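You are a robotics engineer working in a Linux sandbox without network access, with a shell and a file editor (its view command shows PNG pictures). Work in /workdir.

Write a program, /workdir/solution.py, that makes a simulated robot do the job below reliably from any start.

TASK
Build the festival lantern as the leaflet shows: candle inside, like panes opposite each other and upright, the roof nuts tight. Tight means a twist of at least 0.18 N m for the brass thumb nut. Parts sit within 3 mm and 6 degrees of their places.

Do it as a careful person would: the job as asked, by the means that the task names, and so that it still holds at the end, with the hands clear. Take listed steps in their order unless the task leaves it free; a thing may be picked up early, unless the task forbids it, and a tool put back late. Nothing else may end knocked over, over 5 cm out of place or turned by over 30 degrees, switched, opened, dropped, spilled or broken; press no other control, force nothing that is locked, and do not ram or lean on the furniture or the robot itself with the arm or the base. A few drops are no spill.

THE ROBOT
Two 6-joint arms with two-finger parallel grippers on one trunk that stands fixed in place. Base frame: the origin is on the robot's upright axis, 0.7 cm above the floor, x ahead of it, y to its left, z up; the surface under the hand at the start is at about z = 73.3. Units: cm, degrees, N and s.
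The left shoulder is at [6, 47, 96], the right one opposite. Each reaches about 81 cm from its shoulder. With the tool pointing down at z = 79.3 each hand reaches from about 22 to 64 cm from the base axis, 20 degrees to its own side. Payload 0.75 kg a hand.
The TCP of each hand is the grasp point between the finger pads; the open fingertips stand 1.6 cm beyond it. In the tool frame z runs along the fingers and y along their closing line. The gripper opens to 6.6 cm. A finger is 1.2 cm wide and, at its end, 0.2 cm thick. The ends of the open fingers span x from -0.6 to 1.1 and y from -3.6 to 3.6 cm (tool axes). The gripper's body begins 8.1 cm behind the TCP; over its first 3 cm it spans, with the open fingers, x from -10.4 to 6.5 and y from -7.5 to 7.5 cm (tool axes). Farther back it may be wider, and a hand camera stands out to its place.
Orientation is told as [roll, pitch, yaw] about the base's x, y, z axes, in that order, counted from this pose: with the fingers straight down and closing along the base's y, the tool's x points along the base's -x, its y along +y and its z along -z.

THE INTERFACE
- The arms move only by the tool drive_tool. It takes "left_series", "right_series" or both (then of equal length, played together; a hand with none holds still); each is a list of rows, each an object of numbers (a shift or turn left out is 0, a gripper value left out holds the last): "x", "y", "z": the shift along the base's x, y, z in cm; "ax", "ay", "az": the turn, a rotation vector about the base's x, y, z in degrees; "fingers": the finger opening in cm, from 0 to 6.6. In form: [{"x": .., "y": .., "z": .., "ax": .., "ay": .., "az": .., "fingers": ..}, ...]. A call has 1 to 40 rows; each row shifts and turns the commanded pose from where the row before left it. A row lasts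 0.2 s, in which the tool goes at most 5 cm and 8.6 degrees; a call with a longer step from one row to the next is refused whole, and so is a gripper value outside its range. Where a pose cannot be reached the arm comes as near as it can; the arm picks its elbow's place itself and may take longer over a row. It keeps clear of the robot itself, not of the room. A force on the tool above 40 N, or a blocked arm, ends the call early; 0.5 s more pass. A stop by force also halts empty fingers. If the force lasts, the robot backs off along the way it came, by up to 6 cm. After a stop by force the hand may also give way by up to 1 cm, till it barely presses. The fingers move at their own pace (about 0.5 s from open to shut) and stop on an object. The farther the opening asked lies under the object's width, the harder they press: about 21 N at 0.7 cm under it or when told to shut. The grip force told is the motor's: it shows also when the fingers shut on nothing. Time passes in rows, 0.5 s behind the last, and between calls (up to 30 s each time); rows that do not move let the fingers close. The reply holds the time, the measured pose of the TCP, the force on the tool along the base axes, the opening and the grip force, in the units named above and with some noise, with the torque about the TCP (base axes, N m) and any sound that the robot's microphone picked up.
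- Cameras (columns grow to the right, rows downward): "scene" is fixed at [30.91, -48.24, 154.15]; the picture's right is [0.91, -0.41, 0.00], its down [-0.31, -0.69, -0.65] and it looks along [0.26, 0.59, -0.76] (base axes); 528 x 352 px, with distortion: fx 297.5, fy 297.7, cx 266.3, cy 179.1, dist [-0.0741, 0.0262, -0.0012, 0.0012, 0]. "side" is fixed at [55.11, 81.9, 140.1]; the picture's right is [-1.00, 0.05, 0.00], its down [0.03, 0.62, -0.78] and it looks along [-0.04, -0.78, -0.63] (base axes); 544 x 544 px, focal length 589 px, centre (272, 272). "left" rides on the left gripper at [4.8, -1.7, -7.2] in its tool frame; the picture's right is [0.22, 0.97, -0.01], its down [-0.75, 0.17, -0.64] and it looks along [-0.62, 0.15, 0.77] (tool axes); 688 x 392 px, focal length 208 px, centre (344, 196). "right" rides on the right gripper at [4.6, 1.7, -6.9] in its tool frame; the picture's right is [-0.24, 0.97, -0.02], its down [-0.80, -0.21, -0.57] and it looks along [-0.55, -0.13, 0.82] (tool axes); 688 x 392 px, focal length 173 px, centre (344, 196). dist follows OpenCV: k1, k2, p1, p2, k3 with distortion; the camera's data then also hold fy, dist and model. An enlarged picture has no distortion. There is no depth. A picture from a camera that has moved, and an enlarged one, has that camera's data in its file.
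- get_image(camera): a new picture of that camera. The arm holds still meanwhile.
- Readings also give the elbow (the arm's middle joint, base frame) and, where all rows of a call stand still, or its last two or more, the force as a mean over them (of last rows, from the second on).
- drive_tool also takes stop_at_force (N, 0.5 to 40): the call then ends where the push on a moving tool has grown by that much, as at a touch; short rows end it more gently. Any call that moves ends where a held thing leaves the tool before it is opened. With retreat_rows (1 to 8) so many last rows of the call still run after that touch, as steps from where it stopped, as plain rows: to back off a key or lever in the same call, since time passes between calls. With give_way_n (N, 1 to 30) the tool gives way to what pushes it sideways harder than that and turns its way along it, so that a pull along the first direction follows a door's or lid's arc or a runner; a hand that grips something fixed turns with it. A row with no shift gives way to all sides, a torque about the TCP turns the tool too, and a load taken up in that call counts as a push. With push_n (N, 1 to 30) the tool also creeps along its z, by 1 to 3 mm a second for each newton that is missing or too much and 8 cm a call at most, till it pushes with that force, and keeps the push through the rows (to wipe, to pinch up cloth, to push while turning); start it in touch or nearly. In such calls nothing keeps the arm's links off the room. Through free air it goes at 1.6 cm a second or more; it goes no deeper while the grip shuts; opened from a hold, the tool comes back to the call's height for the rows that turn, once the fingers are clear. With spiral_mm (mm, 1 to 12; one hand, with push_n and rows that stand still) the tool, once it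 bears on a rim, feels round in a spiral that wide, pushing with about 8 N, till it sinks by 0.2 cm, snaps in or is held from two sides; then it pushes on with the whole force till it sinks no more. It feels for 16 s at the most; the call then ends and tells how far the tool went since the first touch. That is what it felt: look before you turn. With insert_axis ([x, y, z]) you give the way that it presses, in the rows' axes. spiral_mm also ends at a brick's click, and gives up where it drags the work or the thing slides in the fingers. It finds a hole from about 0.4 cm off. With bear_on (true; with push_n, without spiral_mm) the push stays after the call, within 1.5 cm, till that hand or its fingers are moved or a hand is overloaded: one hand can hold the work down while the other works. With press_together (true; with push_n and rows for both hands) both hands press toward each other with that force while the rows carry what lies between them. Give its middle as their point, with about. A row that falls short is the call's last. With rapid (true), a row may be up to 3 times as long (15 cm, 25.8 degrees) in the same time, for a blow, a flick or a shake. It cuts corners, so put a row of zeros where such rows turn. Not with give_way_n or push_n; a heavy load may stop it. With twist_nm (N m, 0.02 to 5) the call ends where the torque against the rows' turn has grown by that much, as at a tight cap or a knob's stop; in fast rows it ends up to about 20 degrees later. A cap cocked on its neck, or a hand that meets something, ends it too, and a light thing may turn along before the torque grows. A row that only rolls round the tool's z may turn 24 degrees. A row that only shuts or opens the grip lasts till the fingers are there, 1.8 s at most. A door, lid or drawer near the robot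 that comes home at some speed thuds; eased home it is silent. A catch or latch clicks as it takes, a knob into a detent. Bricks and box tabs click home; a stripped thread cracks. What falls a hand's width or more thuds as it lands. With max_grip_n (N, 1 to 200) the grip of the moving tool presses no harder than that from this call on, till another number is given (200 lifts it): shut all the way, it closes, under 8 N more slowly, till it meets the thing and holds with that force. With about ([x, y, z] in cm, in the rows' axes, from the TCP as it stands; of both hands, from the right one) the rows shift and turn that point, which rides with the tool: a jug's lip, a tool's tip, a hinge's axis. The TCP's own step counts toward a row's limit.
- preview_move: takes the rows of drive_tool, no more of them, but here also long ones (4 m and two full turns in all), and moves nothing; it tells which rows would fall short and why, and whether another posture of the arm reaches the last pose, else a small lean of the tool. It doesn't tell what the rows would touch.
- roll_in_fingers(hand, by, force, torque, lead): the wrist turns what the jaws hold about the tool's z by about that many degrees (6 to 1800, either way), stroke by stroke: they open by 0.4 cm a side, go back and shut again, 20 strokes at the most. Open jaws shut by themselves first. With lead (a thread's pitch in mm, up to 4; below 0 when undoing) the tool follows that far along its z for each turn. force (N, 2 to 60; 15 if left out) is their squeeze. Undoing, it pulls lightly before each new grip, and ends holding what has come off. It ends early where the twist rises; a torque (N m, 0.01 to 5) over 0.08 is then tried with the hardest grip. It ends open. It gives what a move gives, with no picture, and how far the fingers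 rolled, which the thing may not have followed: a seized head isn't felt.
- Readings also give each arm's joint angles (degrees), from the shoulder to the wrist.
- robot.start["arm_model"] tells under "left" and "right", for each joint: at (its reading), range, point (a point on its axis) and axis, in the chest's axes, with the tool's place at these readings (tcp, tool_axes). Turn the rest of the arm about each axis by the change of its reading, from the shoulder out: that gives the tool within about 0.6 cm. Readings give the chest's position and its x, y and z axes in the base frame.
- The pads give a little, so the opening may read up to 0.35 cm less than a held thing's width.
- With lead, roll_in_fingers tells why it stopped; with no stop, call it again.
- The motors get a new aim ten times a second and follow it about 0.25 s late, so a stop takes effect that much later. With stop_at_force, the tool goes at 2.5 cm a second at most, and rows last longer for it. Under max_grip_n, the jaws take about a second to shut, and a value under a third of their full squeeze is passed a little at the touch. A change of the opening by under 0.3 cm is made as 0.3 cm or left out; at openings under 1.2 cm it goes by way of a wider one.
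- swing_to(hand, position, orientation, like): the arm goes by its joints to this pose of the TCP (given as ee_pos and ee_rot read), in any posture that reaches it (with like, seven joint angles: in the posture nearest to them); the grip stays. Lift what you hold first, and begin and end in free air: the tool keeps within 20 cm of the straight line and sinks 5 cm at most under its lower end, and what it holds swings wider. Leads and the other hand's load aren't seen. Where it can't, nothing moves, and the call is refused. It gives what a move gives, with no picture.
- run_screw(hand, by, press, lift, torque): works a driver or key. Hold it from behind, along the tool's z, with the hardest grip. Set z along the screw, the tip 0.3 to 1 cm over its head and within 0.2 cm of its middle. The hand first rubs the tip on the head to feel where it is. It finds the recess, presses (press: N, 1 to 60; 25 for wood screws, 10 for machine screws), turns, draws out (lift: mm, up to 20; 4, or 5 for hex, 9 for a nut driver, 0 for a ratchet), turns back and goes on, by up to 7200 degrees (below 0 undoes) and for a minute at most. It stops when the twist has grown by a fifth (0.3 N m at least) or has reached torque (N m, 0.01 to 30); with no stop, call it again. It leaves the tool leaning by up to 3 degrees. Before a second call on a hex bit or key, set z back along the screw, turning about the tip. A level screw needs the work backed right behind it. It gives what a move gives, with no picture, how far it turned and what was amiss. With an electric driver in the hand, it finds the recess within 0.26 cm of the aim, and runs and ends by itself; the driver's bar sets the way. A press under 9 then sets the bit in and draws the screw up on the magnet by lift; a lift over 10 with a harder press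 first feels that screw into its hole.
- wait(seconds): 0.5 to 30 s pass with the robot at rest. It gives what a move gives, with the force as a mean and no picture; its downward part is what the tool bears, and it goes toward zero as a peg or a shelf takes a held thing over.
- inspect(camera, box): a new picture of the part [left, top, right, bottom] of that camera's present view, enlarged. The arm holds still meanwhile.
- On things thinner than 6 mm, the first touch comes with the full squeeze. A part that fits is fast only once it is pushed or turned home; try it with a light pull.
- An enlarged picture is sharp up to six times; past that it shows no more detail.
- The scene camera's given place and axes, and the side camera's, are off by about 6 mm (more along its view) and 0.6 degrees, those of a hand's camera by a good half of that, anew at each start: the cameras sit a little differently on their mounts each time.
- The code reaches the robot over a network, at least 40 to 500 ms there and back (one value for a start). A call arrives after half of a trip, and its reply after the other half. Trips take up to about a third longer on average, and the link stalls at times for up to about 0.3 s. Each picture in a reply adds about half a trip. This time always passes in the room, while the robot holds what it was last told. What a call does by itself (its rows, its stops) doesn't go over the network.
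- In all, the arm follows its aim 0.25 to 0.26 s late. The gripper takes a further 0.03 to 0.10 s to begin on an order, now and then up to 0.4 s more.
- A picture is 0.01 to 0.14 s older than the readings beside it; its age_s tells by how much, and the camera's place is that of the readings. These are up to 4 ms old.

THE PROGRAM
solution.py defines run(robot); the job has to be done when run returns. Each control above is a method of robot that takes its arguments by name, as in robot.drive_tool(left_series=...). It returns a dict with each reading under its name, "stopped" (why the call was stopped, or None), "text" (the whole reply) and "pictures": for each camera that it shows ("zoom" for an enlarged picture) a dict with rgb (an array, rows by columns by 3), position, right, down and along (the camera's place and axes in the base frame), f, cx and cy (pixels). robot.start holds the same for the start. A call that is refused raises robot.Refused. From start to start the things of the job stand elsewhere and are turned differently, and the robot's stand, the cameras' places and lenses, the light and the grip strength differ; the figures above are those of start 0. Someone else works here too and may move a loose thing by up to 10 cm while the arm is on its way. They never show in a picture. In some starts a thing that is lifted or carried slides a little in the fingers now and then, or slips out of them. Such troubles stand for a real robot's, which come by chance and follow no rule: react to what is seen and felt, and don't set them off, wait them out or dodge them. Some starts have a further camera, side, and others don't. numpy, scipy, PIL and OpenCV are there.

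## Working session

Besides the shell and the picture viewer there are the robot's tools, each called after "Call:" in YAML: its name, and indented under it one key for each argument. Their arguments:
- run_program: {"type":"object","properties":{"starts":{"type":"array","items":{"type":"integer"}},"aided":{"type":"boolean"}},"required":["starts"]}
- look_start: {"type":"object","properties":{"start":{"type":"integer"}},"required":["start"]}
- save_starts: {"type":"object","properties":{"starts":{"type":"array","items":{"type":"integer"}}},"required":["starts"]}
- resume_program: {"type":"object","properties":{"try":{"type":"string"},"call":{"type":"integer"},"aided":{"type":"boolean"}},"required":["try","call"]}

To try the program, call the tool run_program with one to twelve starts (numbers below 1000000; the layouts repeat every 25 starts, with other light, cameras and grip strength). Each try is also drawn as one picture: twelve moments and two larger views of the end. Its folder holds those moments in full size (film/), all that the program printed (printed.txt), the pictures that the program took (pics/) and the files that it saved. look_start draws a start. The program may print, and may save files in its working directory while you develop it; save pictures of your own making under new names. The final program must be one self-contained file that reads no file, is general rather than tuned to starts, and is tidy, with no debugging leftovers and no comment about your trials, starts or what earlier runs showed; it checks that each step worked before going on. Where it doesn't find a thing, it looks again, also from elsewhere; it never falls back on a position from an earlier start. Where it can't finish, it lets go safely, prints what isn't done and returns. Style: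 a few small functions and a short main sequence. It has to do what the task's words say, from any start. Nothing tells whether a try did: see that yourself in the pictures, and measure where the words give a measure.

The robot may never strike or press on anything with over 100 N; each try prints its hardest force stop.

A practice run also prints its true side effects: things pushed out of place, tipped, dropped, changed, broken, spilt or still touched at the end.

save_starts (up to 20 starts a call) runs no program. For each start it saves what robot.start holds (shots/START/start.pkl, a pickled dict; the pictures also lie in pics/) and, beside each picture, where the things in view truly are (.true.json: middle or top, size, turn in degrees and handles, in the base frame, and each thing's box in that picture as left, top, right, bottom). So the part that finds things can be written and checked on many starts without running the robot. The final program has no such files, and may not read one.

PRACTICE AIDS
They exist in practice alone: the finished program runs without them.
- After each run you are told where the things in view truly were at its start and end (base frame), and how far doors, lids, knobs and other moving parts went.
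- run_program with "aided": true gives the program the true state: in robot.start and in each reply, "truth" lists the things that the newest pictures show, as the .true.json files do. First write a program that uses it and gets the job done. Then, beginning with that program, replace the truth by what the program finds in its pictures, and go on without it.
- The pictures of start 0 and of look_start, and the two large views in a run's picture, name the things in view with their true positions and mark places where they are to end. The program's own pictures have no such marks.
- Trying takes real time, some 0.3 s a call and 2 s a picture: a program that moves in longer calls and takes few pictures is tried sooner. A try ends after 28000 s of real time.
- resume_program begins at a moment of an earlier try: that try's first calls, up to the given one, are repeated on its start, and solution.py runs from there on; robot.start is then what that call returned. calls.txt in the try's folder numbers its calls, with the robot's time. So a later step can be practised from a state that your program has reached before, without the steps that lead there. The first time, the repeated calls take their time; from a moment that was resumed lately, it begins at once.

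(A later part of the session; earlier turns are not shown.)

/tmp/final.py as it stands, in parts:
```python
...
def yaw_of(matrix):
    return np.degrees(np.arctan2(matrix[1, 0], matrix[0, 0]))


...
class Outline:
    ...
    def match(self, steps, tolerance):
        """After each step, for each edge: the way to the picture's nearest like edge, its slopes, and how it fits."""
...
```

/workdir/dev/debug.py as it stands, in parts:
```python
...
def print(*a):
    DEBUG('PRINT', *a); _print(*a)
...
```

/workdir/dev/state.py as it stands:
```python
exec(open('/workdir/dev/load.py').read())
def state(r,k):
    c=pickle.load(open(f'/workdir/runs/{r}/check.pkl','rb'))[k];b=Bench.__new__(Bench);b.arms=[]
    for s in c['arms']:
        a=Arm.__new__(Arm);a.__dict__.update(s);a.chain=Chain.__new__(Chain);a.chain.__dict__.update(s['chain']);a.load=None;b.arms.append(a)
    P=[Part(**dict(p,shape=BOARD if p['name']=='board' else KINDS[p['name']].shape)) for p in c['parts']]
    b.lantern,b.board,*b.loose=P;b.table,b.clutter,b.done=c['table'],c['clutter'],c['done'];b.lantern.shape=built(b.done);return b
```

```bash
cd /workdir && f=runs/058_start78/debug.txt; n=$(grep -n PRINT $f | head -1 | cut -d: -f1); sed -n "$((n-44)),$((n-1))p" $f | grep -v twist | cut -c1-140 | head -24; sed -n '/== step 10/,$p' $f | grep "measure base\|^stock" | cut -c1-120 | head -12; python3 - <<'EOF'
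exec(open('/workdir/dev/state.py').read())
for k in range(10,15):
    b=state('058_start78',k);print(b.lantern.spot,yaw_of(b.lantern.pose),b.arms[0].sag)
EOF
```

```text
    . t1697.8 l n4 [36.47  5.57 90.26] lag[-0.09  0.56 -0.29  0.11 -0.29  0.59] gap 2.17 21N F[-3.0, 4.0, -0.2] T0.05  
    . t1699.4 l n4 [36.51  5.53 90.28] lag[-0.14  0.68 -0.43  0.25 -0.22  0.54] gap 2.17 21N F[-3.3, 5.6, -1.8] T0.02  
    . t1700.9 l n4 [36.63  5.4  90.29] lag[-0.14  0.29  0.3   0.15 -0.79  0.65] gap 2.17 21N F[-4.6, 6.2, -0.6] T0.05  
    . t1702.4 l n4 [36.65  5.32 90.27] lag[-0.13  0.28  0.26  0.15 -0.74  0.37] gap 2.17 21N F[-3.8, 6.3, 0.3] T0.04  
    . t1703.9 l n4 [36.64  5.28 90.27] lag[-0.14  0.22  0.32  0.09 -0.92  0.57] gap 2.17 21N F[-3.8, 6.1, 1.4] T0.05  
    . t1705.4 l n4 [36.61  5.02 90.36] lag[-0.03  0.03  0.77  0.15 -1.03  0.94] gap 2.17 21N F[-3.1, 4.9, 0.3] T0.12  
    . t1706.9 l n4 [36.6   4.97 90.33] lag[ 0.01 -0.94  1.18  0.21 -0.88  1.  ] gap 2.17 21N F[1.7, -2.8, -3.2] T0.14  
    . t1708.4 l n4 [36.56  5.   90.39] lag[ 0.06 -0.95  1.32  0.18 -1.21  1.18] gap 2.17 21N F[1.5, -3.2, -5.3] T0.18  
    . t1710.0 l n4 [36.53  5.02 90.41] lag[ 0.05 -0.97  1.38  0.23 -1.4   1.44] gap 2.17 21N F[2.2, -2.1, -5.0] T0.18  
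    . t1711.5 l n4 [36.51  5.04 90.44] lag[-0.   -0.87  1.26  0.29 -1.39  1.49] gap 2.17 21N F[-1.7, 1.1, -5.4] T0.18  
    . t1713.0 l n4 [36.47  5.01 90.47] lag[ 0.07 -0.78  1.28  0.12 -1.44  1.62] gap 2.17 20N F[1.5, -1.9, -4.6] T0.22  
    . t1714.5 l n4 [36.42  5.02 90.52] lag[ 0.14 -0.77  1.4   0.18 -1.72  1.44] gap 2.20 21N F[-1.6, 0.0, -4.9] T0.19  
    . t1716.0 l n4 [36.4   5.02 90.52] lag[ 0.16 -0.78  1.36  0.17 -1.73  1.18] gap 2.20 21N F[-0.5, -0.6, -4.9] T0.17  
    . t1717.5 l n4 [36.38  5.03 90.54] lag[ 0.17 -0.71  1.3   0.17 -1.75  1.36] gap 2.20 21N F[-0.8, 1.0, -4.5] T0.14  
    . t1719.0 l n4 [36.41  4.85 90.58] lag[ 0.28 -0.54  1.42  0.04 -1.45  0.91] gap 2.23 21N F[0.9, -2.5, -3.8] T0.11  
    . t1720.5 l n4 [36.4   5.03 90.58] lag[ 0.18 -0.66  1.41 -0.05 -1.88  1.14] gap 2.20 21N F[-1.7, 1.1, -5.9] T0.08  
    . t1722.0 l n4 [36.43  4.96 90.58] lag[ 0.01 -0.04  1.04 -0.09 -1.64  1.38] gap 2.17 22N F[-3.1, 6.2, -6.4] T0.13  
    . t1723.5 l n4 [36.34  4.84 90.7 ] lag[ 0.14 -0.68  1.66 -0.02 -1.88  1.31] gap 2.17 21N F[1.6, -2.4, -4.2] T0.16  
    . t1725.0 l n4 [36.39  4.7  90.7 ] lag[ 0.27 -0.73  1.72 -0.02 -1.55  1.63] gap 2.17 22N F[2.0, -2.7, -3.8] T0.22  
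    . t1726.5 l n4 [36.33  4.69 90.79] lag[ 0.31 -0.78  1.87 -0.12 -1.81  1.33] gap 2.17 21N F[-0.2, -0.9, -4.9] T0.21  
    . t1728.0 l n4 [36.34  4.58 90.79] lag[ 0.33 -0.78  1.89 -0.02 -1.55  1.34] gap 2.20 21N F[3.5, -5.7, -2.6] T0.14  
    . t1729.5 l n4 [36.36  4.61 90.76] lag[ 0.3  -0.78  1.81 -0.   -1.48  1.12] gap 2.20 21N F[3.1, -4.4, -2.5] T0.13  
    . t1731.0 l n4 [36.37  4.64 90.8 ] lag[ 0.24 -0.74  1.83 -0.05 -1.57  1.05] gap 2.20 21N F[1.8, -4.4, -3.1] T0.13  
    . t1732.5 l n4 [36.41  4.61 90.78] lag[ 0.19 -0.75  1.92  0.03 -1.51  0.79] gap 2.20 20N F[1.9, -2.6, -3.2] T0.10  
  measure base 0.43 [ 0.09 -0.03  0.09  0.33 -0.17 -0.45] [29.11  3.95 75.06]
  measure base 0.82 [-0.02  0.01 -0.15  0.19 -0.3   0.31] [29.1   3.94 74.91]
stock 0.93 [('base', [29.3, 3.9, 75.0]), ('board', [57.7, 35.4, 75.2]), ('nut', [44.7, -13.0, 74.6]), ('nut', [51.6, -11
stock 0.93 [('base', [29.3, 3.9, 74.9]), ('board', [57.7, 35.4, 75.1]), ('nut', [51.6, -11.9, 74.6]), ('nut', [44.7, -13
stock 0.93 [('base', [29.2, 3.9, 75.0]), ('board', [57.7, 35.4, 75.1]), ('nut', [51.6, -11.8, 74.6]), ('nut', [51.6, -26
  measure base 0.40 [ 0.09 -0.02  0.03  0.31  0.04 -0.27] [29.29  3.95 74.98]
stock 0.93 [('base', [29.4, 3.2, 74.9]), ('board', [57.7, 35.4, 75.2]), ('nut', [44.7, -13.0, 74.6]), ('nut', [51.6, -11
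  measure base 0.62 [ 0.04  0.05  0.04  0.31 -0.28  0.19] [29.36  3.28 74.97]
  measure base 0.62 [ 0.14 -0.12 -0.08  0.19  0.21  0.56] [29.54  3.31 74.89]
  measure base 0.62 [-0.05  0.06  0.03  0.3  -0.27 -0.22] [29.37  3.29 74.97]
  measure base 0.64 [ 0.13 -0.15 -0.09  0.15  0.16  0.48] [29.57  3.3  74.88]
  measure base 0.62 [-0.04  0.07  0.07  0.31 -0.26 -0.21] [29.39  3.31 74.99]
[29.04  3.89] 55.686026169013516 [-0.39 -1.02  0.21 -0.17 -0.46 -0.2 ]
[29.3   3.88] 54.14115533240785 [ 0.1  -0.28 -0.33 -0.03 -0.16 -0.05]
[29.26  3.87] 53.61539162701455 [-0.07 -0.15 -0.34 -0.05 -0.18 -0.1 ]
[29.23  3.88] 53.59308600414038 [-0.13 -0.34 -0.25 -0.06 -0.09 -0.04]
[29.37  3.21] 49.50879584619049 [-0.16 -0.22 -0.52  0.16 -0.04 -0.33]
```

```bash
cd /workdir && cat > /tmp/tw.py <<'EOF'
import glob,re,numpy as np
for f in sorted(glob.glob('/workdir/runs/04[89]_*/debug.txt')+glob.glob('/workdir/runs/05[28]_*/debug.txt')):
    T=open(f).read();sc=re.search(r'^stock ([\d.]+)',T,re.M)[1];out=[];tw=[];N={};free={'l':[],'r':[]}
    for l in T.split('\n'):
        m=re.match(r'\s+[.!] t\S+ (\w) n(\d+).*gap (\S+) (\d+)N.* T(\S+)',l)
        if m:
            last=m
            if m[2]=='4' and 2<float(m[3])<2.7 and int(m[4])>15: tw.append(float(m[5]))
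            else: tw=[]
        if l.startswith('   stroke'):
            N[last[1]]=last[4]
            if tw and max(tw)>0.17:
                n=sum(t>0.1 for t in tw);out.append('%s%d'%(last[1],max(tw)*100+.5)+('(%d)'%n if n>5 else ''))
            elif tw: free[last[1]]+=tw
    if out: print(f.split('/')[3][:3]+f.split('/')[3][9:],sc,'/'.join(N.values()),'free',['%.3f'%np.mean(v) for v in free.values() if v],' '.join(out))
EOF
python3 /tmp/tw.py
```

```text
04825 0.99 22/22 free ['0.035', '0.030'] r25(8) r25(6) l25 l25 l28 l28 l29 l24(10)
04828 0.92 33 free ['0.033'] l28(8) l32 l32(6) l27 l32(7) l30
04836 1.06 24/23 free ['0.035', '0.032'] r36(8) r30 l32 l30 l32 l34 r27 r27
04838 0.93 24/25 free [] l26(14) l28 l30 l28 l34(8) l27 r27(6) r28(6)
04840 0.96 32/32 free ['0.041', '0.039'] r32(8) r28 r19(10) r28 r34 l33(11) l32 l31(6) l31
04843 0.95 33/33 free ['0.036', '0.034'] l33(9) l29 l38(8) l30 l32(6) l32 r24 r26
04845 1.00 20/20 free [] r29(11) r26(8) l33 l28 l24(24) l30(10) l26 l27(8) l26(15)
04951 1.05 33/33 free [] r31 r31 l30 l31 l30 l32(8) l33 l26
04952 0.93 33/33 free ['0.031', '0.038'] l27(8) l26 l35 l24 l31 l28 r28 r24(6)
04953 0.93 33/34 free ['0.031', '0.034'] l24(7) l28(6) l30 l25 l33(9) l28 r28 r35(6)
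04954 0.96 31/31 free ['0.029', '0.036'] r28 r28 l35(7) l27 l30(8) l33(7) l30(6) l39
04955 1.03 32/33 free [] l32(7) l26 l30(7) l29(6) l26(6) l31 r28 r31
04957 1.01 26/26 free ['0.029', '0.044'] l30(6) l30 l33(7) l29 l31 l30 r31 r29
04958 1.07 22/22 free ['0.046', '0.036'] l33 l32 l34(7) l28 l33 l29(6) r35(6) r33
04961 1.06 25/25 free ['0.036', '0.044'] r34 r30 l28 l27 l31(7) l30 r30 r32(6)
04964 1.07 25/25 free ['0.042', '0.046'] l28 l28 l33 l37 l35 l32 r34 r28
04971 1.00 33/33 free ['0.031', '0.036'] l30 l28 l37 l33 l26 l31 r36 r31
04974 0.96 26/26 free ['0.039', '0.038'] l28 l28 l32(9) l24 l30(10) l31 r28 r31(6)
05259 1.05 29/30 free [] l32 l30 l29 l24 l27 l35 r33 r25
05260 1.04 27/27 free ['0.039', '0.054'] r29(6) r29 l35 l34 l34(7) l29(6) l30 l32
05262 0.96 31 free ['0.033'] l31(8) l31 l28 l31(8) l28 l30(7)
05263 0.92 28/28 free [] l28(10) l29 l26 l31 l26(13) l30 r25(8) r27(6)
05265 0.96 33/33 free ['0.034', '0.038'] r29 r28 r30 r31(6) l34 l28 l32(6) l34
05266 0.97 33/33 free [] l30(6) l30 l33 l30 l29(7) l33 r28 r33
05267 1.06 33/33 free [] r28 r29 l29 l28 l36(7) l31 r28 r35
05268 0.95 26/26 free ['0.039', '0.033'] l28(12) l28 l31(11) l37 l32(7) l36 r32(7) r32
05269 0.94 20/20 free ['0.041', '0.031'] l25(7) l27 l26 l24 l25(8) l30 r29 r28
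05272 1.00 22 free [] l30(12) l27(7) l29 l28 l25(7) l26(9)
05273 1.00 33/32 free ['0.034', '0.036'] l30(7) l32 l30 l25 l31 l27 r31(6) r30
05281 1.05 33/33 free [] r31 r32 l31(6) l31 l29 l29 l35 l29
05875 0.99 34/32 free ['0.036', '0.038'] l26(6) l31 l24 l33 l30 l28 r34 r31
05876 1.05 26/26 free [] r28 r28 l35 l28 l31(6) l30 l28(6) l29
05877 0.94 34/34 free ['0.030', '0.023'] l29(7) l28 l28 l30 l28 l31(7) r32 r33
05878 0.93 21 free ['0.030'] l25
05879 0.96 33/34 free ['0.031', '0.040'] r32(7) r32 l33 l31 l28 l34 l28
05880 1.03 33/32 free [] l30 l29 l33(8) l30 l30 l30 r28 r29
05882 1.00 31/31 free ['0.034', '0.040'] l33 l31 l26 l34 l35 l35 r29 r33
05883 1.07 25/25 free ['0.041', '0.034'] l30 l25 l30(8) l30 l25(6) l25(6) r38 r25
05886 1.06 33/32 free ['0.040', '0.036'] r29(8) r28(8) l25 l30 l29(7) l34 r31(6) r30
05887 0.96 30/30 free ['0.034', '0.034'] l28 l31 l32 l32 l34 l30 r30 r32
05889 1.07 30/31 free ['0.040', '0.039'] l29(6) l33 l32(7) l30 l34(7) l29 r36(8) r31
```

View /workdir/runs/058_start95/film.png

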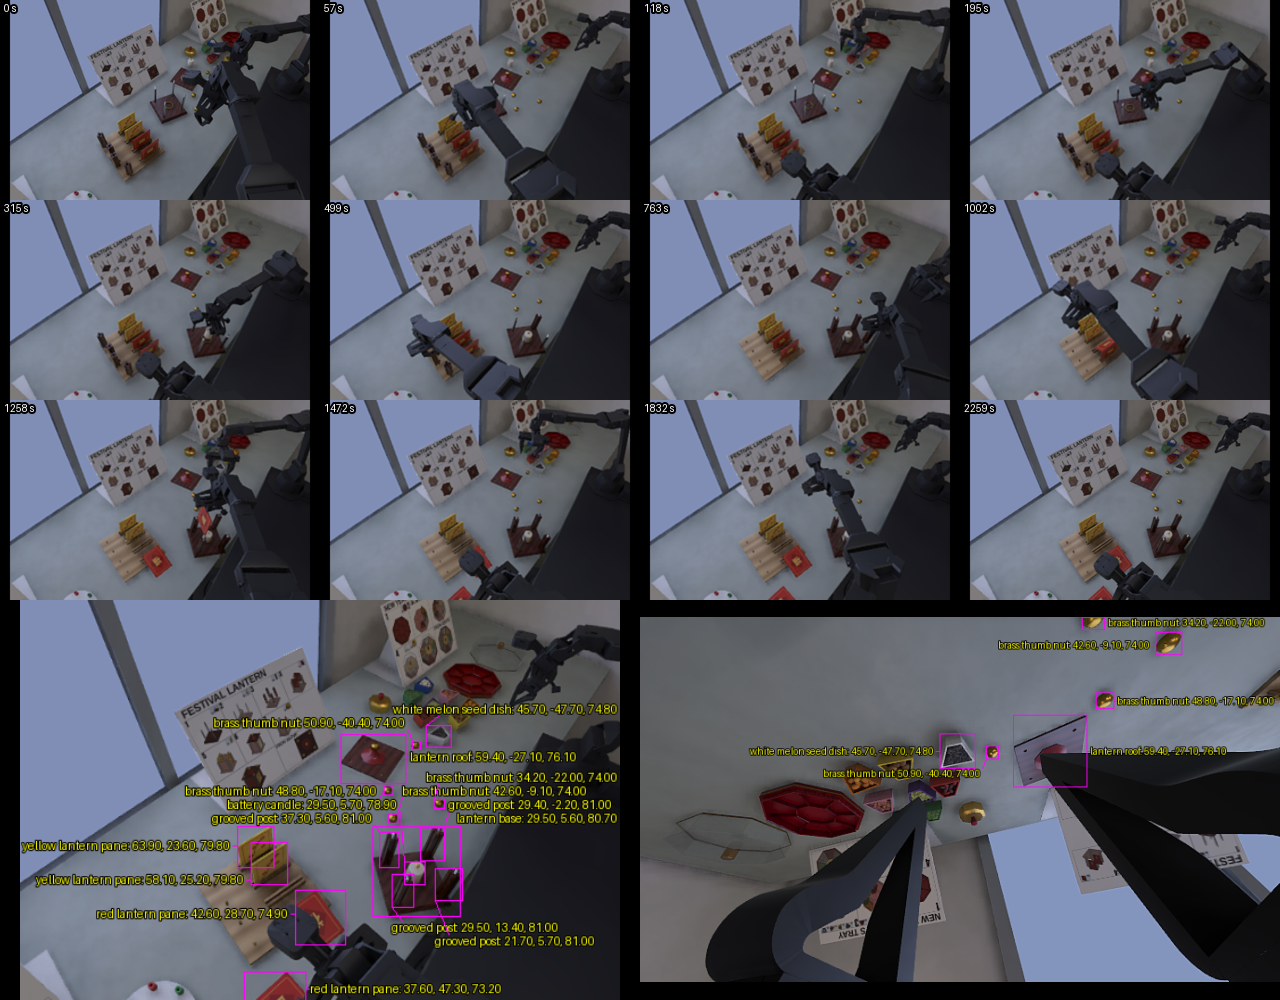

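```bash
cd /workdir && f=runs/058_start95/debug.txt; sed -n '/== step 5/,/PRINT/p' $f | grep -v "\. fit\|\. view" | cut -c1-170 | sed 's/lag\[[^]]*\]//'; cat dev/inslog.py | head -20;  python3 dev/inslog.py 058_start95 6 40 | cut -c1-200
```

```text
== step 5 red pane t 800.80 real 966
plan red pane left [52.93 26.4 ] cost 7.46 lean 0.00 [-22.87  36.66  76.44  -2.74  64.8   78.64] [-52.73  29.16  87.01  -3.02  63.94 -10.28]
    . t809.5 r n30 [ 29.92 -43.81 102.51]  gap 6.60 0N F[2.7, 0.0, 2.1] T-0.04  
    . t811.5 l n6 [21.7   4.88 92.77]  gap 4.00 0N F[0.8, 0.1, -2.6] T0.00  
    . t816.4 l n20 [48.5  32.08 92.63]  gap 6.60 0N F[-4.0, 1.2, -0.5] T0.05  
    . t818.9 l n6 [52.34 26.32 92.49]  gap 6.60 0N F[-5.6, 2.1, -1.2] T-0.01  
    . t820.5 l n4 [52.45 26.29 92.51]  gap 6.60 0N F[-5.1, 1.7, -0.9] T-0.02  
  measure red pane 0.76 [ 0.07  0.05  0.02  0.69 -0.   -0.26] [52.97 26.33 73.88]
    . t823.8 l n8 [52.29 26.15 87.76]  gap 2.91 0N F[0.5, 0.1, 2.1] T-0.01  
  measure red pane 0.83 [-0.01 -0.01 -0.   -0.01 -0.    0.05] [52.96 26.34 73.88]
    . t826.2 l n5 [52.22 26.18 86.35]  gap 2.91 0N F[-1.6, 1.4, 0.4] T0.00  
    . t827.8 l n4 [52.24 26.2  85.83]  gap 2.91 0N F[-0.5, 1.2, 1.0] T0.01  
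    . t829.6 l n5 [52.35 26.18 84.97]  gap 2.91 0N F[0.9, -1.7, 1.8] T0.02  
    . t831.2 l n4 [52.36 26.09 84.6 ]  gap 2.91 0N F[-0.6, 0.6, 0.8] T-0.03  
  at grasp [ 0.04 -0.03  0.01  0.08 -0.1  -0.08] 0.80
    . t834.2 l n1 [52.39 26.04 84.49]  gap 0.34 7N F[0.8, 0.1, 0.0] T0.01  
    . t836.2 l n6 [52.44 25.9  86.99]  gap 0.34 7N F[2.0, -0.5, -2.8] T0.02  
    . t837.2 l n1 [52.46 25.87 87.27]  gap 0.31 24N F[-0.4, 0.2, -2.5] T0.03  
  grip red pane 0.31 0.40
    ! t840.3 l n12 [52.41 25.92 98.29]  gap 0.00 19N F[-2.2, 1.1, -1.9] T0.01 STOPPED stopped in row 8 (left hand): the held thing
PRINT Mishap: the left arm was stopped: stopped in row 8 (left hand): the held thing left the tool; the commanded pose is now the measured one.
# usage: inslog.py RUN STEP N  -> the first N insertion attempts of a step
import sys,re
r,k,N=sys.argv[1],sys.argv[2],int(sys.argv[3]);on=False;n=0
for l in open(f'/workdir/runs/{r}/debug.txt'):
    w=l.split()
    if not w: continue
    num=lambda: [float(x) for x in l[l.index('[')+1:l.index(']')].split()]
    if l.startswith('== step'): on=w[2]==k
    if not on: continue
    if w[0]=='plan': print(l.strip()[:200])
    if w[:2]==['.','fit']: f=w[2]
    elif w[:2]==['measure','base']: b=num();ba=w[2]
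    elif w[0]=='measure': m=num();ma=re.search(r' 0(\.\d\d) ',l).group(1)
    if w[0]=='seen':
        n+=1
        if n<=N: print('\n f%s base %s %.2f %.2f %.2f r%.1f %.1f %.1f load %s %.2f %.2f %.2f r%.1f %.1f %.1f |'%(f,ba,*b,ma,*m),end='')
    if w[0]=='down' and n<=N: v=num();print(' (%.2f %.2f %.1f %.0f)'%(*v,float(w[-1])),end='')
print()
plan red pane left [46.56 27.15] cost 4.00 lean 0.00 [-24.98  28.47  92.73  -3.04  58.62  75.04] [-52.69  29.15  87.09  -3.01  63.79 -10.27]

 f262 base 0.47 -0.03 -0.03 0.00 r-0.0 -0.2 0.2 load .65 -1.67 -0.54 -2.10 r-4.3 7.3 -2.5 | (-0.13 0.17 11.9 -0) (-0.11 0.15 11.7 -1) (0.08 -0.00 11.4 2) (0.20 -0.18 11.3 4) (0.34 -0.37 11.2 8)
 f266 base 0.50 -0.01 -0.02 -0.01 r-0.1 -0.2 -0.0 load .62 -0.58 0.25 0.11 r1.4 3.0 0.0 | (-0.04 0.05 12.2 1) (-0.02 -0.05 12.0 1) (-0.05 0.01 11.5 3) (0.17 -0.35 11.3 6)
 f270 base 0.51 0.00 0.01 -0.01 r-0.1 -0.2 -0.1 load .62 -0.61 0.32 -0.10 r1.3 2.9 -1.0 | (0.03 0.07 12.1 1) (-0.01 0.08 11.8 -0) (-0.03 0.09 11.7 -0) (0.08 -0.15 11.3 2) (0.14 -0.26 11.3 9)
 f274 base 0.51 -0.00 -0.04 0.02 r-0.1 -0.2 0.1 load .65 0.07 0.04 0.12 r0.5 -0.2 1.2 | (-0.12 0.03 12.2 1) (-0.06 0.07 11.9 1) (-0.04 0.07 11.5 0) (0.08 -0.11 11.4 4) (0.23 -0.29 11.3 5)
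 f278 base 0.50 -0.01 0.00 -0.01 r-0.1 -0.2 -0.1 load .64 -0.49 0.18 0.04 r0.6 2.5 -1.0 | (0.10 0.16 12.2 0) (-0.16 0.05 11.7 1) (-0.09 0.01 11.6 1) (-0.01 -0.18 11.4 5)
 f282 base 0.50 0.01 0.01 0.02 r-0.0 -0.2 0.0 load .65 0.00 0.05 0.02 r0.0 -0.0 -0.2 | (-0.08 -0.00 12.1 1) (0.13 0.04 12.1 0) (0.06 0.12 11.5 4) (0.07 0.09 11.5 2) (0.07 -0.26 11.4 13)
 f286 base 0.50 0.02 0.03 -0.00 r-0.0 -0.3 -0.3 load .63 0.01 0.06 -0.07 r0.8 0.0 1.3 | (-0.12 0.01 12.2 1) (-0.08 -0.05 11.9 -0) (-0.00 -0.03 11.4 1) (0.03 -0.09 11.4 2) (0.31 -0.40 11.2 8)
 f290 base 0.50 -0.01 -0.03 -0.02 r-0.1 -0.2 0.2 load .64 -0.49 0.02 0.13 r-0.2 2.3 -1.1 | (0.06 0.15 12.1 0) (-0.13 0.04 11.8 1) (0.01 0.08 11.5 1) (0.13 -0.05 11.5 5)
```

```bash
cd /workdir && f=runs/058_start87/debug.txt; n=$(grep -n PRINT $f | head -1 | cut -d: -f1); head -$n $f | grep "== step\|^plan" | tail -2 | cut -c1-200; head -$n $f | grep -v "\. fit\|\. view" | tail -12 | cut -c1-170; grep -h "^find nut" runs/058*/debug.txt runs/052*/debug.txt runs/049*/debug.txt | awk '$NF>0.33{printf "%s\n",$NF}' | sort -n | uniq -c | tr '\n' ';' | tr -s ' '
```

```text
== step 10 nut t 1321.80 real 1474
plan nut right [ 45.6  -17.98] cost 1.20 lean 0.00 [35.58 44.27 81.71  0.97 54.34  4.12] [57.88 54.58 32.7   0.96 92.89 24.91]
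    . t1390.9 r n4 [36.58  3.14 90.4 ] lag[ 0.04  1.08 -0.31  0.04  0.02 -0.3 ] gap 2.24 30N F[-4.2, -7.9, 1.8] T0.03  
   down -0.10 [0.06 0.03 0.28] 1.80
    . t1392.6 r n5 [36.59  3.14 90.39] lag[ 0.1   1.22  0.66 -0.06 -0.4  -0.27] gap 2.24 30N F[-2.7, -6.3, 6.8] T-0.01  
   down -0.40 [0.07 0.03 0.27] 6.80
    . t1394.6 r n6 [36.8   2.78 91.1 ] lag[-0.12 -0.51 -0.94 -0.11  0.78 -0.37] gap 2.24 30N F[-0.3, 0.6, -2.7] T0.00  
   down 1.10 [0.01 0.09 0.98] -2.70
    . t1396.2 r n4 [36.72  2.48 90.52] lag[ 0.01  0.51 -0.53 -0.    0.13 -0.02] gap 2.24 30N F[-3.4, -6.2, -1.8] T0.01  
   down 0.80 [-0.08 -0.23  0.41] -1.80
    . t1397.8 r n4 [36.87  2.75 90.65] lag[ 0.08 -0.59  0.23  0.05 -0.24  0.17] gap 2.24 30N F[0.4, -0.6, -1.8] T0.00  
   down 0.50 [0.08 0.06 0.53] -1.80
    ! t1399.2 r n4 [36.91  2.56 90.18] lag[ 0.15 -0.73  0.1   0.16 -0.01  0.06] gap 2.24 30N F[5.0, 6.8, 5.6] T0.00 STOPPED stopped in row 4 (right hand): the force on th
PRINT Mishap: the right arm was stopped: stopped in row 4 (right hand): the force on the tool passed its limit at 40 N (the readings are from after the stop); the command
 5 0.34; 3 0.35; 1 0.36; 1 0.37; 1 0.38; 1 0.40; 5 0.41; 2 0.42; 4 0.43; 11 0.44; 9 0.45; 15 0.46; 19 0.47; 17 0.48; 17 0.49; 16 0.50; 12 0.51; 30 0.52; 15 0.53; 24 0.54; 13 0.55; 9 0.56; 10 0.57; 9 0.58; 6 0.59; 5 0.60; 1 0.61; 3 0.62; 2 0.63; 1 0.64; 1 0.65; 1 0.66; 1 0.67;
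```

```bash
cd /workdir && wc -l src/* && cat src/g_bench.py
```

```text
  145 src/a_core.py
  212 src/b_arm.py
   70 src/c_calib.py
  106 src/d_shapes.py
  112 src/e_fit.py
   83 src/f_find.py
  147 src/g_bench.py
  153 src/h_plan.py
  422 src/i_work.py
 1450 total


# ---------------------------------------------------------------- the bench

@dataclass
class Kind:
    """How a kind of part is handled: the grasp's height and width, and how deep the part sinks into its seat."""

    shape: Shape
    grasp: float
    width: float
    entry: float


KINDS = {"base": Kind(BASE, 8.5, 0.8, 0), "board": Kind(BOARD, 2.2, 1.9, 0),
         "candle": Kind(CANDLE, 4.9, 3.76, 0.9), "post": Kind(POST, 10, 2.2, 13),
         "red pane": Kind(PANE, 9.7, 0.4, POST_HEIGHT), "yellow pane": Kind(PANE, 9.7, 0.4, POST_HEIGHT),
         "roof": Kind(ROOF, 4.7, 2.24, 1.5), "nut": Kind(NUT, 0.95, 2.45, 0.35)}

FEET = np.arange(-0.33, 1.5, 0.33)  # heights at which a part may be seen to rest, on the table or on the board

# The leaflet's parts in their order, each with its place on the base.
WALLS = [pose(turn=(0, 0, yaw)) @ pose((0, 5.5, FLOOR)) for yaw in (0, 180, 90, 270)]
LEAFLET = [("candle", pose((0, 0, FLOOR))), *[("post", pose((*rod, FLOOR))) for rod in RODS],
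           *zip(("red pane", "red pane", "yellow pane", "yellow pane"), WALLS),
           ("roof", pose((0, 0, FLOOR + POST_HEIGHT))),
           *[("nut", pose((*rod, FLOOR + POST_HEIGHT + EAVES))) for rod in RODS]]


def built(count):
    """The lantern's shape with so many of the leaflet's parts on it."""
    shape = BASE
    for name, place in LEAFLET[:count]:
        shape = shape.joined(KINDS[name].shape, place)
        if name == "roof":
            shape.rim = place[2, 3] + ROOF.rim
    return shape


class Bench:
    """The arms, and what is known of the things on the table."""

    def __init__(self, robot):
        self.arms = [Arm(robot, "left"), Arm(robot, "right")]
        self.lantern = self.board = self.board_home = None
        self.loose, self.done, self.surveys = [], 0, 0
        self.mishaps = (Failure, robot.Refused)

    def other(self, arm):
        return self.arms[arm is self.arms[0]]

    def nearest(self, spot):
        return min(self.arms, key=lambda arm: arm.distance(spot))

    @property
    def parts(self):
        return [part for part in (self.lantern, self.board, *self.loose) if part]

    @property
    def missing(self):
        return Counter(name for name, _ in LEAFLET[self.done:]) - Counter(part.name for part in self.loose)

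    @property
    def ceiling(self):
        """A height at which a hand or its load clears everything."""
        return self.lantern.corners[:, 2].max() + 3.5 if self.lantern else 0

    def obstacles(self, *apart_from):
        return np.concatenate([STAND_EDGE, *(part.points for part in self.parts if part not in apart_from)])

    def seat(self, place):
        """The pose of a place on the lantern."""
        return self.lantern.pose @ upright(place[:3, 3] * self.lantern.scale, yaw_of(place))

    def park(self, arm):
        arm.stand(PARK, self.ceiling)

    def stand_back(self):
        """Frees the hands of all but the loads that they still have, and parks them."""
        for arm in sorted(self.arms, key=lambda arm: -abs(arm.tool[1, 3])):
            arm.set_fingers(0 if arm.load else max(2.9, arm.gap + 1.5))
            if arm.load and arm.gap < 0.4 * KINDS[arm.load.name].width:
                arm.load, arm.hold = None, PAD
            self.park(arm)

    def survey(self):
        """Pictures of the whole table from the empty hands, each time from other places."""
        shift = np.array([-3, 3, 1, 8, -6, 0]) * np.sin(self.surveys * np.array([1, 2, 1, 4, 1, 0]))
        views = []
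        self.stand_back()
        for arm in (arm for arm in self.arms if not arm.load):
            for station in STATIONS:
                arm.stand(station + shift, self.ceiling)
                views.append(arm.look())
        if not self.surveys:
            calibrate(self.arms, views)
        self.surveys += 1
        return views

    def find_lantern(self, views):
        if self.lantern:
            found = find(self.lantern, views, [self.table], [self.lantern.scale])
        else:
            found = find(Part("base", BASE, pose()), views, np.arange(72.2, 76, 0.4), np.arange(0.895, 1.12, 0.035))
        if not found:
            raise Failure("the base is not to be seen")
        self.lantern, self.table = found[0], found[0].pose[2, 3]

    def find_loose(self, views):
        self.loose, scale = [], self.lantern.scale
        for name in ("roof", "candle", "yellow pane", "post", "nut"):
            shape = KINDS[name].shape
            most = sum(KINDS[wanted].shape is shape for wanted, _ in LEAFLET[self.done:])
            feet = self.table + (FEET if shape in (POST, PANE) else FEET[:3])
            for part in find(Part(name, shape, pose()), views, feet, [scale], most, [self.lantern, *self.loose]):
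                self.loose.append(replace(part, name="red pane") if shape is PANE and is_red(part, views) else part)

    def find_board(self, views):
        found = find(Part("board", BOARD, pose()), views, [self.table], [self.lantern.scale], 1, self.loose)
        if not found:
            raise Failure("the parts board is not to be seen")
        self.board = found[0]

    def find_fallen(self, views, name):
        """Looks for missing parts of this name that lie on their side, maybe with one end on the board."""
        shape, half, scale = KINDS[name].shape, KINDS[name].width / 2, self.lantern.scale
        shift, turn = np.array([-shape.rim / 2, 0, half]), (0, 90, 0)
        lying = shape.moved(pose(shift, turn))
        lying.rim, lying.period = (2 * half, 180) if shape is POST else (half, 360)
        for part in find(Part(name, lying, pose()), views, self.table + FEET, [scale], self.missing[name], self.parts,
                         slope=6, least=0.43):
            self.loose.append(replace(part, shape=shape, pose=part.pose @ pose(shift * scale, turn)))

    def take_stock(self):
        """Finds the lantern anew and, if both hands are empty, the loose parts; looks twice if some are missing."""
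        views = self.survey()
        self.find_lantern(views)
        if not any(arm.load for arm in self.arms):
            self.find_loose(views)
            if self.missing:
                views += self.survey()
                self.find_loose(views)
            self.find_board(views)
            for name in sorted({"candle", "post"} & set(self.missing)):
                self.find_fallen(views, name)
            self.clutter = sum(abs(fft.ifft2(level_edges(views, self.table + z))) for z in (0.5, 1.5, 3)) / len(views)
        DEBUG("stock", self.lantern.scale, [(p.name, p.pose[:3, 3].round(1).tolist()) for p in self.parts])
```

```bash
cd /workdir && cat src/h_plan.py
```

```text
# ---------------------------------------------------------------- planning

STATION = np.array([30, 4])  # where both hands reach all over the lantern
FOREARM_ROOM = 4.5
LEANS, FALLEN_LEANS = sorted(range(-40, 51, 5), key=abs), sorted(range(-95, 96, 5), key=abs)


def opening_for(part):
    return max(2.9, KINDS[part.name].width * part.scale + 1.8)


def hand_for(part):
    left, right = finger_poses(opening_for(part))
    return WRIST.joined(FINGER, left).joined(FINGER, right)


def effort(bench, arm, hand, obstacles, tool, lift=0.0, tipping=0):
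    """How awkward a pose of the tool is; infinite if it is blocked or, also when lifted, out of reach."""
    eased = arm.eased(tool, tipping)
    if eased is None or arm.eased(raised(tool, lift), tipping + 1) is None:
        return np.inf
    near = obstacles[length(obstacles - tool[:3, 3]) < 20]
    ground = near[:, 2].min(initial=bench.table)
    room = min(hand.clearance(eased, near), 2 * (carry(eased, hand.corners)[:, 2].min() - ground))
    posture = arm.posture(eased)
    forearm = arm.chain.forearm(posture)
    tall = obstacles[obstacles[:, 2] > forearm[:, 2].min() - FOREARM_ROOM]
    if room < 0.1 or np.any(length(tall[:, None] - forearm) < FOREARM_ROOM):
        return np.inf
    strain = 0.1 * abs(posture[3]) + 0.03 * abs(posture[5]) + 20 * max(0, abs(posture[5]) - 158)
    return strain + 100 * abs(tool[2, 1]) + 4 * length(step_between(tool, eased)[3:]) + 60 * max(0, 0.8 - room)


def plan_carry(bench, arm, part, target, entry):
    """The easiest way for an arm to take a part to a target: its cost, the grasp, and the part's like pose for it."""
    hand, obstacles = hand_for(part), bench.obstacles()
    turns = [pose(turn=(0, 0, yaw)) for yaw in range(0, 360, part.shape.period or 15)]
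    ends = [pose(), pose((0, 0, POST_HEIGHT * part.scale), (180, 0, 0))] if part.shape is POST else [pose()]
    like_poses = [part.pose @ end @ turn for end in ends for turn in turns]
    tipping, leans = 30 if part.shape is PANE else 0, FALLEN_LEANS if part.fallen else LEANS
    best = (np.inf, None, None)
    for lean, heading in itertools.product(leans, range(0, 90 if part.shape is ROOF else 1, 15)):
        if abs(lean) > best[0]:
            break
        grasp = hand_pose((0, 0, KINDS[part.name].grasp * part.scale), heading, lean) @ inverse(PAD)
        picks = [effort(bench, arm, hand, obstacles, like @ grasp, 2, tipping) for like in like_poses]
        if abs(lean) + min(picks) < best[0]:
            puts = [effort(bench, arm, hand, obstacles, target @ turn @ grasp, entry + 2) for turn in turns]
            if (cost := abs(lean) + min(picks) + min(puts)) < best[0]:
                put = turns[np.argmin(puts)]
                best = (cost, put @ grasp, like_poses[np.argmin(picks)] @ put.T)
    return best


def choose(bench, options, entry=0.0):
    """The easiest of the options (arm, part, target), and its grasp."""
    plans = [(*plan_carry(bench, *option, entry), *option) for option in options]
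    cost, grasp, like_pose, arm, part, target = min(plans, key=lambda plan: plan[0])
    if cost == np.inf:
        raise OutOfReach(f"no hand can take the {part.name} there")
    part.pose = like_pose
    DEBUG("plan", part.name, arm.side, part.spot, "cost", cost, "lean", 180 - tilt_of(grasp), arm.posture(part.pose @ grasp), arm.posture(target @ grasp))
    return arm, part, target, grasp


def free_spots(bench, arm, part, keep_off):
    """Bare places on the table, well within the arm's reach and away from the given points, the best one first."""
    spots = np.array(list(itertools.product(range(27, 50), range(-50, 51))))
    busy = ndimage.maximum_filter(ndimage.gaussian_filter(bench.clutter, 4), 25)
    cost = (length(spots - (31, 26 * arm.sign)) + 1800 * busy[tuple(((spots - MAP_CORNER) / CELL).astype(int).T)]
            + 10 * np.maximum(0, part.shape.radius + 5 - KDTree(bench.obstacles(part)[:, :2]).query(spots)[0])
            + 10 * np.maximum(0, part.shape.radius + 21 - KDTree(keep_off).query(spots)[0]))
    return [upright((*spot, bench.table), 30 * rank) for rank, spot in enumerate(spots[cost.argsort()[:160:8]])]


def trail(base, rod, goal, bend):
    """The poses that the base takes when one of its rods is drawn along a curve toward a goal for the base."""
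    middle, first = base.spot @ [1, 1j], carry(base.placed, (*rod, 0))[:2] @ [1, 1j]
    reach, goal = abs(first - middle), goal @ [1, 1j]
    bulge = (middle + goal) / 2 + (goal - middle) * (0.6 * abs(bend) + 1j * bend)
    last = goal + reach * np.exp(1j * np.angle(goal - (middle + 2 * bulge) / 3))
    share = np.linspace(0, 1, 25)
    way = (1 - share) ** 2 * first + 2 * share * (1 - share) * bulge + share ** 2 * last
    headings = [np.angle(first - middle)]
    for step in np.diff(way):
        headings.append(headings[-1] + (step * np.exp(-1j * headings[-1])).imag / (2 * reach))
    middles, yaws = way - reach * np.exp(1j * np.array(headings)), np.degrees(headings - headings[0])
    return [upright((at.real, at.imag, base.pose[2, 3]), yaw_of(base.pose) + yaw) for at, yaw in zip(middles, yaws)]


def room_along(way, scale, points):
    """How far the points lie from the base's plate in each pose of its way."""
    return np.array([np.abs(carry(inverse(at), points)[:, :2]).max(1).min() for at in way]) - 7.8 * scale


def room_to_stand(at, scale):
    """How far the lantern's posts are from the robot's own stand, with the base in the given pose."""
    return (box(6.6 * scale) @ at[0, :2]).min() + at[0, 3] - STAND_EDGE[0, 0]


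def walls_effort(bench, station):
    """How awkward the worst of the panes' places is for the hand by the board, with the base at a station."""
    arm = bench.nearest(bench.board.spot)
    top = np.array([0, 5.5, FLOOR + POST_HEIGHT + KINDS["red pane"].grasp]) * bench.lantern.scale + (0, 0.7, 2)
    return max(next((abs(lean) for lean, heading in itertools.product(LEANS, (0, 180)) if arm.eased(
        station @ pose(turn=(0, 0, side)) @ hand_pose(top, heading, lean) @ inverse(PAD), 0) is not None), 200)
               for side in range(0, 360, 90))


def plan_hold(bench, part, handle, way, obstacles, limit=np.inf):
    """The easiest hold, under a limit, on a part's handle as it slides along a way: its cost, the arm and the grasp."""
    hand, best = hand_for(part), (limit, None, None)
    for lean, heading, arm in itertools.product(range(5, 51, 5), range(0, 360, 90), bench.arms):
        grasp = hand_pose(np.r_[handle, KINDS[part.name].grasp] * part.scale, heading, lean) @ inverse(PAD)
        cost = lean / 3
        for at in way[::3]:
            if cost < best[0]:
                cost += effort(bench, arm, hand, np.r_[obstacles, replace(part, pose=at).points], at @ grasp) / 20
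        if cost < best[0]:
            best = (cost, arm, grasp)
    return best


def plan_drag(bench):
    """How to draw the base to the station: the arm, its grasp on a rod, the base's way and the nuts that lie in it."""
    base, nuts = bench.lantern, [part for part in bench.loose if part.shape is NUT]
    fixed, ways = bench.obstacles(base, *nuts), []
    low = fixed[fixed[:, 2] < bench.table + 2.5]
    for rod in sorted(RODS, key=lambda rod: length(carry(base.placed, (*rod, 0))[:2] - STATION))[:2]:
        for *shift, bend in itertools.product(range(-6, 1), range(-10, 3, 2), np.linspace(-0.7, 0.7, 15)):
            way = trail(base, rod, STATION + shift, bend)
            room, end = room_along(way, base.scale, low), way[-1][:2, 3]
            blocking = [nut for nut in nuts
                        if room_along(way[::2], base.scale, nut.points)[1:].min() < 1.5 or length(nut.spot - end) < 19]
            squeeze = np.minimum(2.5, room[0] + np.arange(len(way)) * 0.2) - room
            too_near = max(0, STATION[0] - 3.5 - end[0], *(1.1 - room_to_stand(at, base.scale) for at in way[12:]))
            cost = (2 * length(end - STATION) + 100 * too_near + 30 * squeeze.max(initial=0)
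                    + 4 * len(blocking) + abs(wrapped(yaw_of(way[-1]) - yaw_of(way[0]))) / 10 + 5 * abs(bend))
            ways.append((cost, rod, way, blocking))
    best = (np.inf,)
    for cost, rod, way, blocking in sorted(ways, key=lambda option: option[0]):
        if cost > best[0]:
            break
        cost += walls_effort(bench, way[-1])
        holding, arm, grasp = plan_hold(bench, base, rod, way, fixed, best[0] - cost)
        if arm:
            best = (cost + holding, arm, grasp, way, blocking)
    if best[0] == np.inf:
        raise OutOfReach("no hand can draw the base near")
    DEBUG("drag", best[0], best[1].side, "lean", 180 - tilt_of(best[2]), base.spot, yaw_of(base.pose), best[3][-1][:2, 3], yaw_of(best[3][-1]), len(best[4]), room_along(best[3], base.scale, low).min(), walls_effort(bench, best[3][-1]), min(room_to_stand(at, base.scale) for at in best[3]))
    return best[1:]
```

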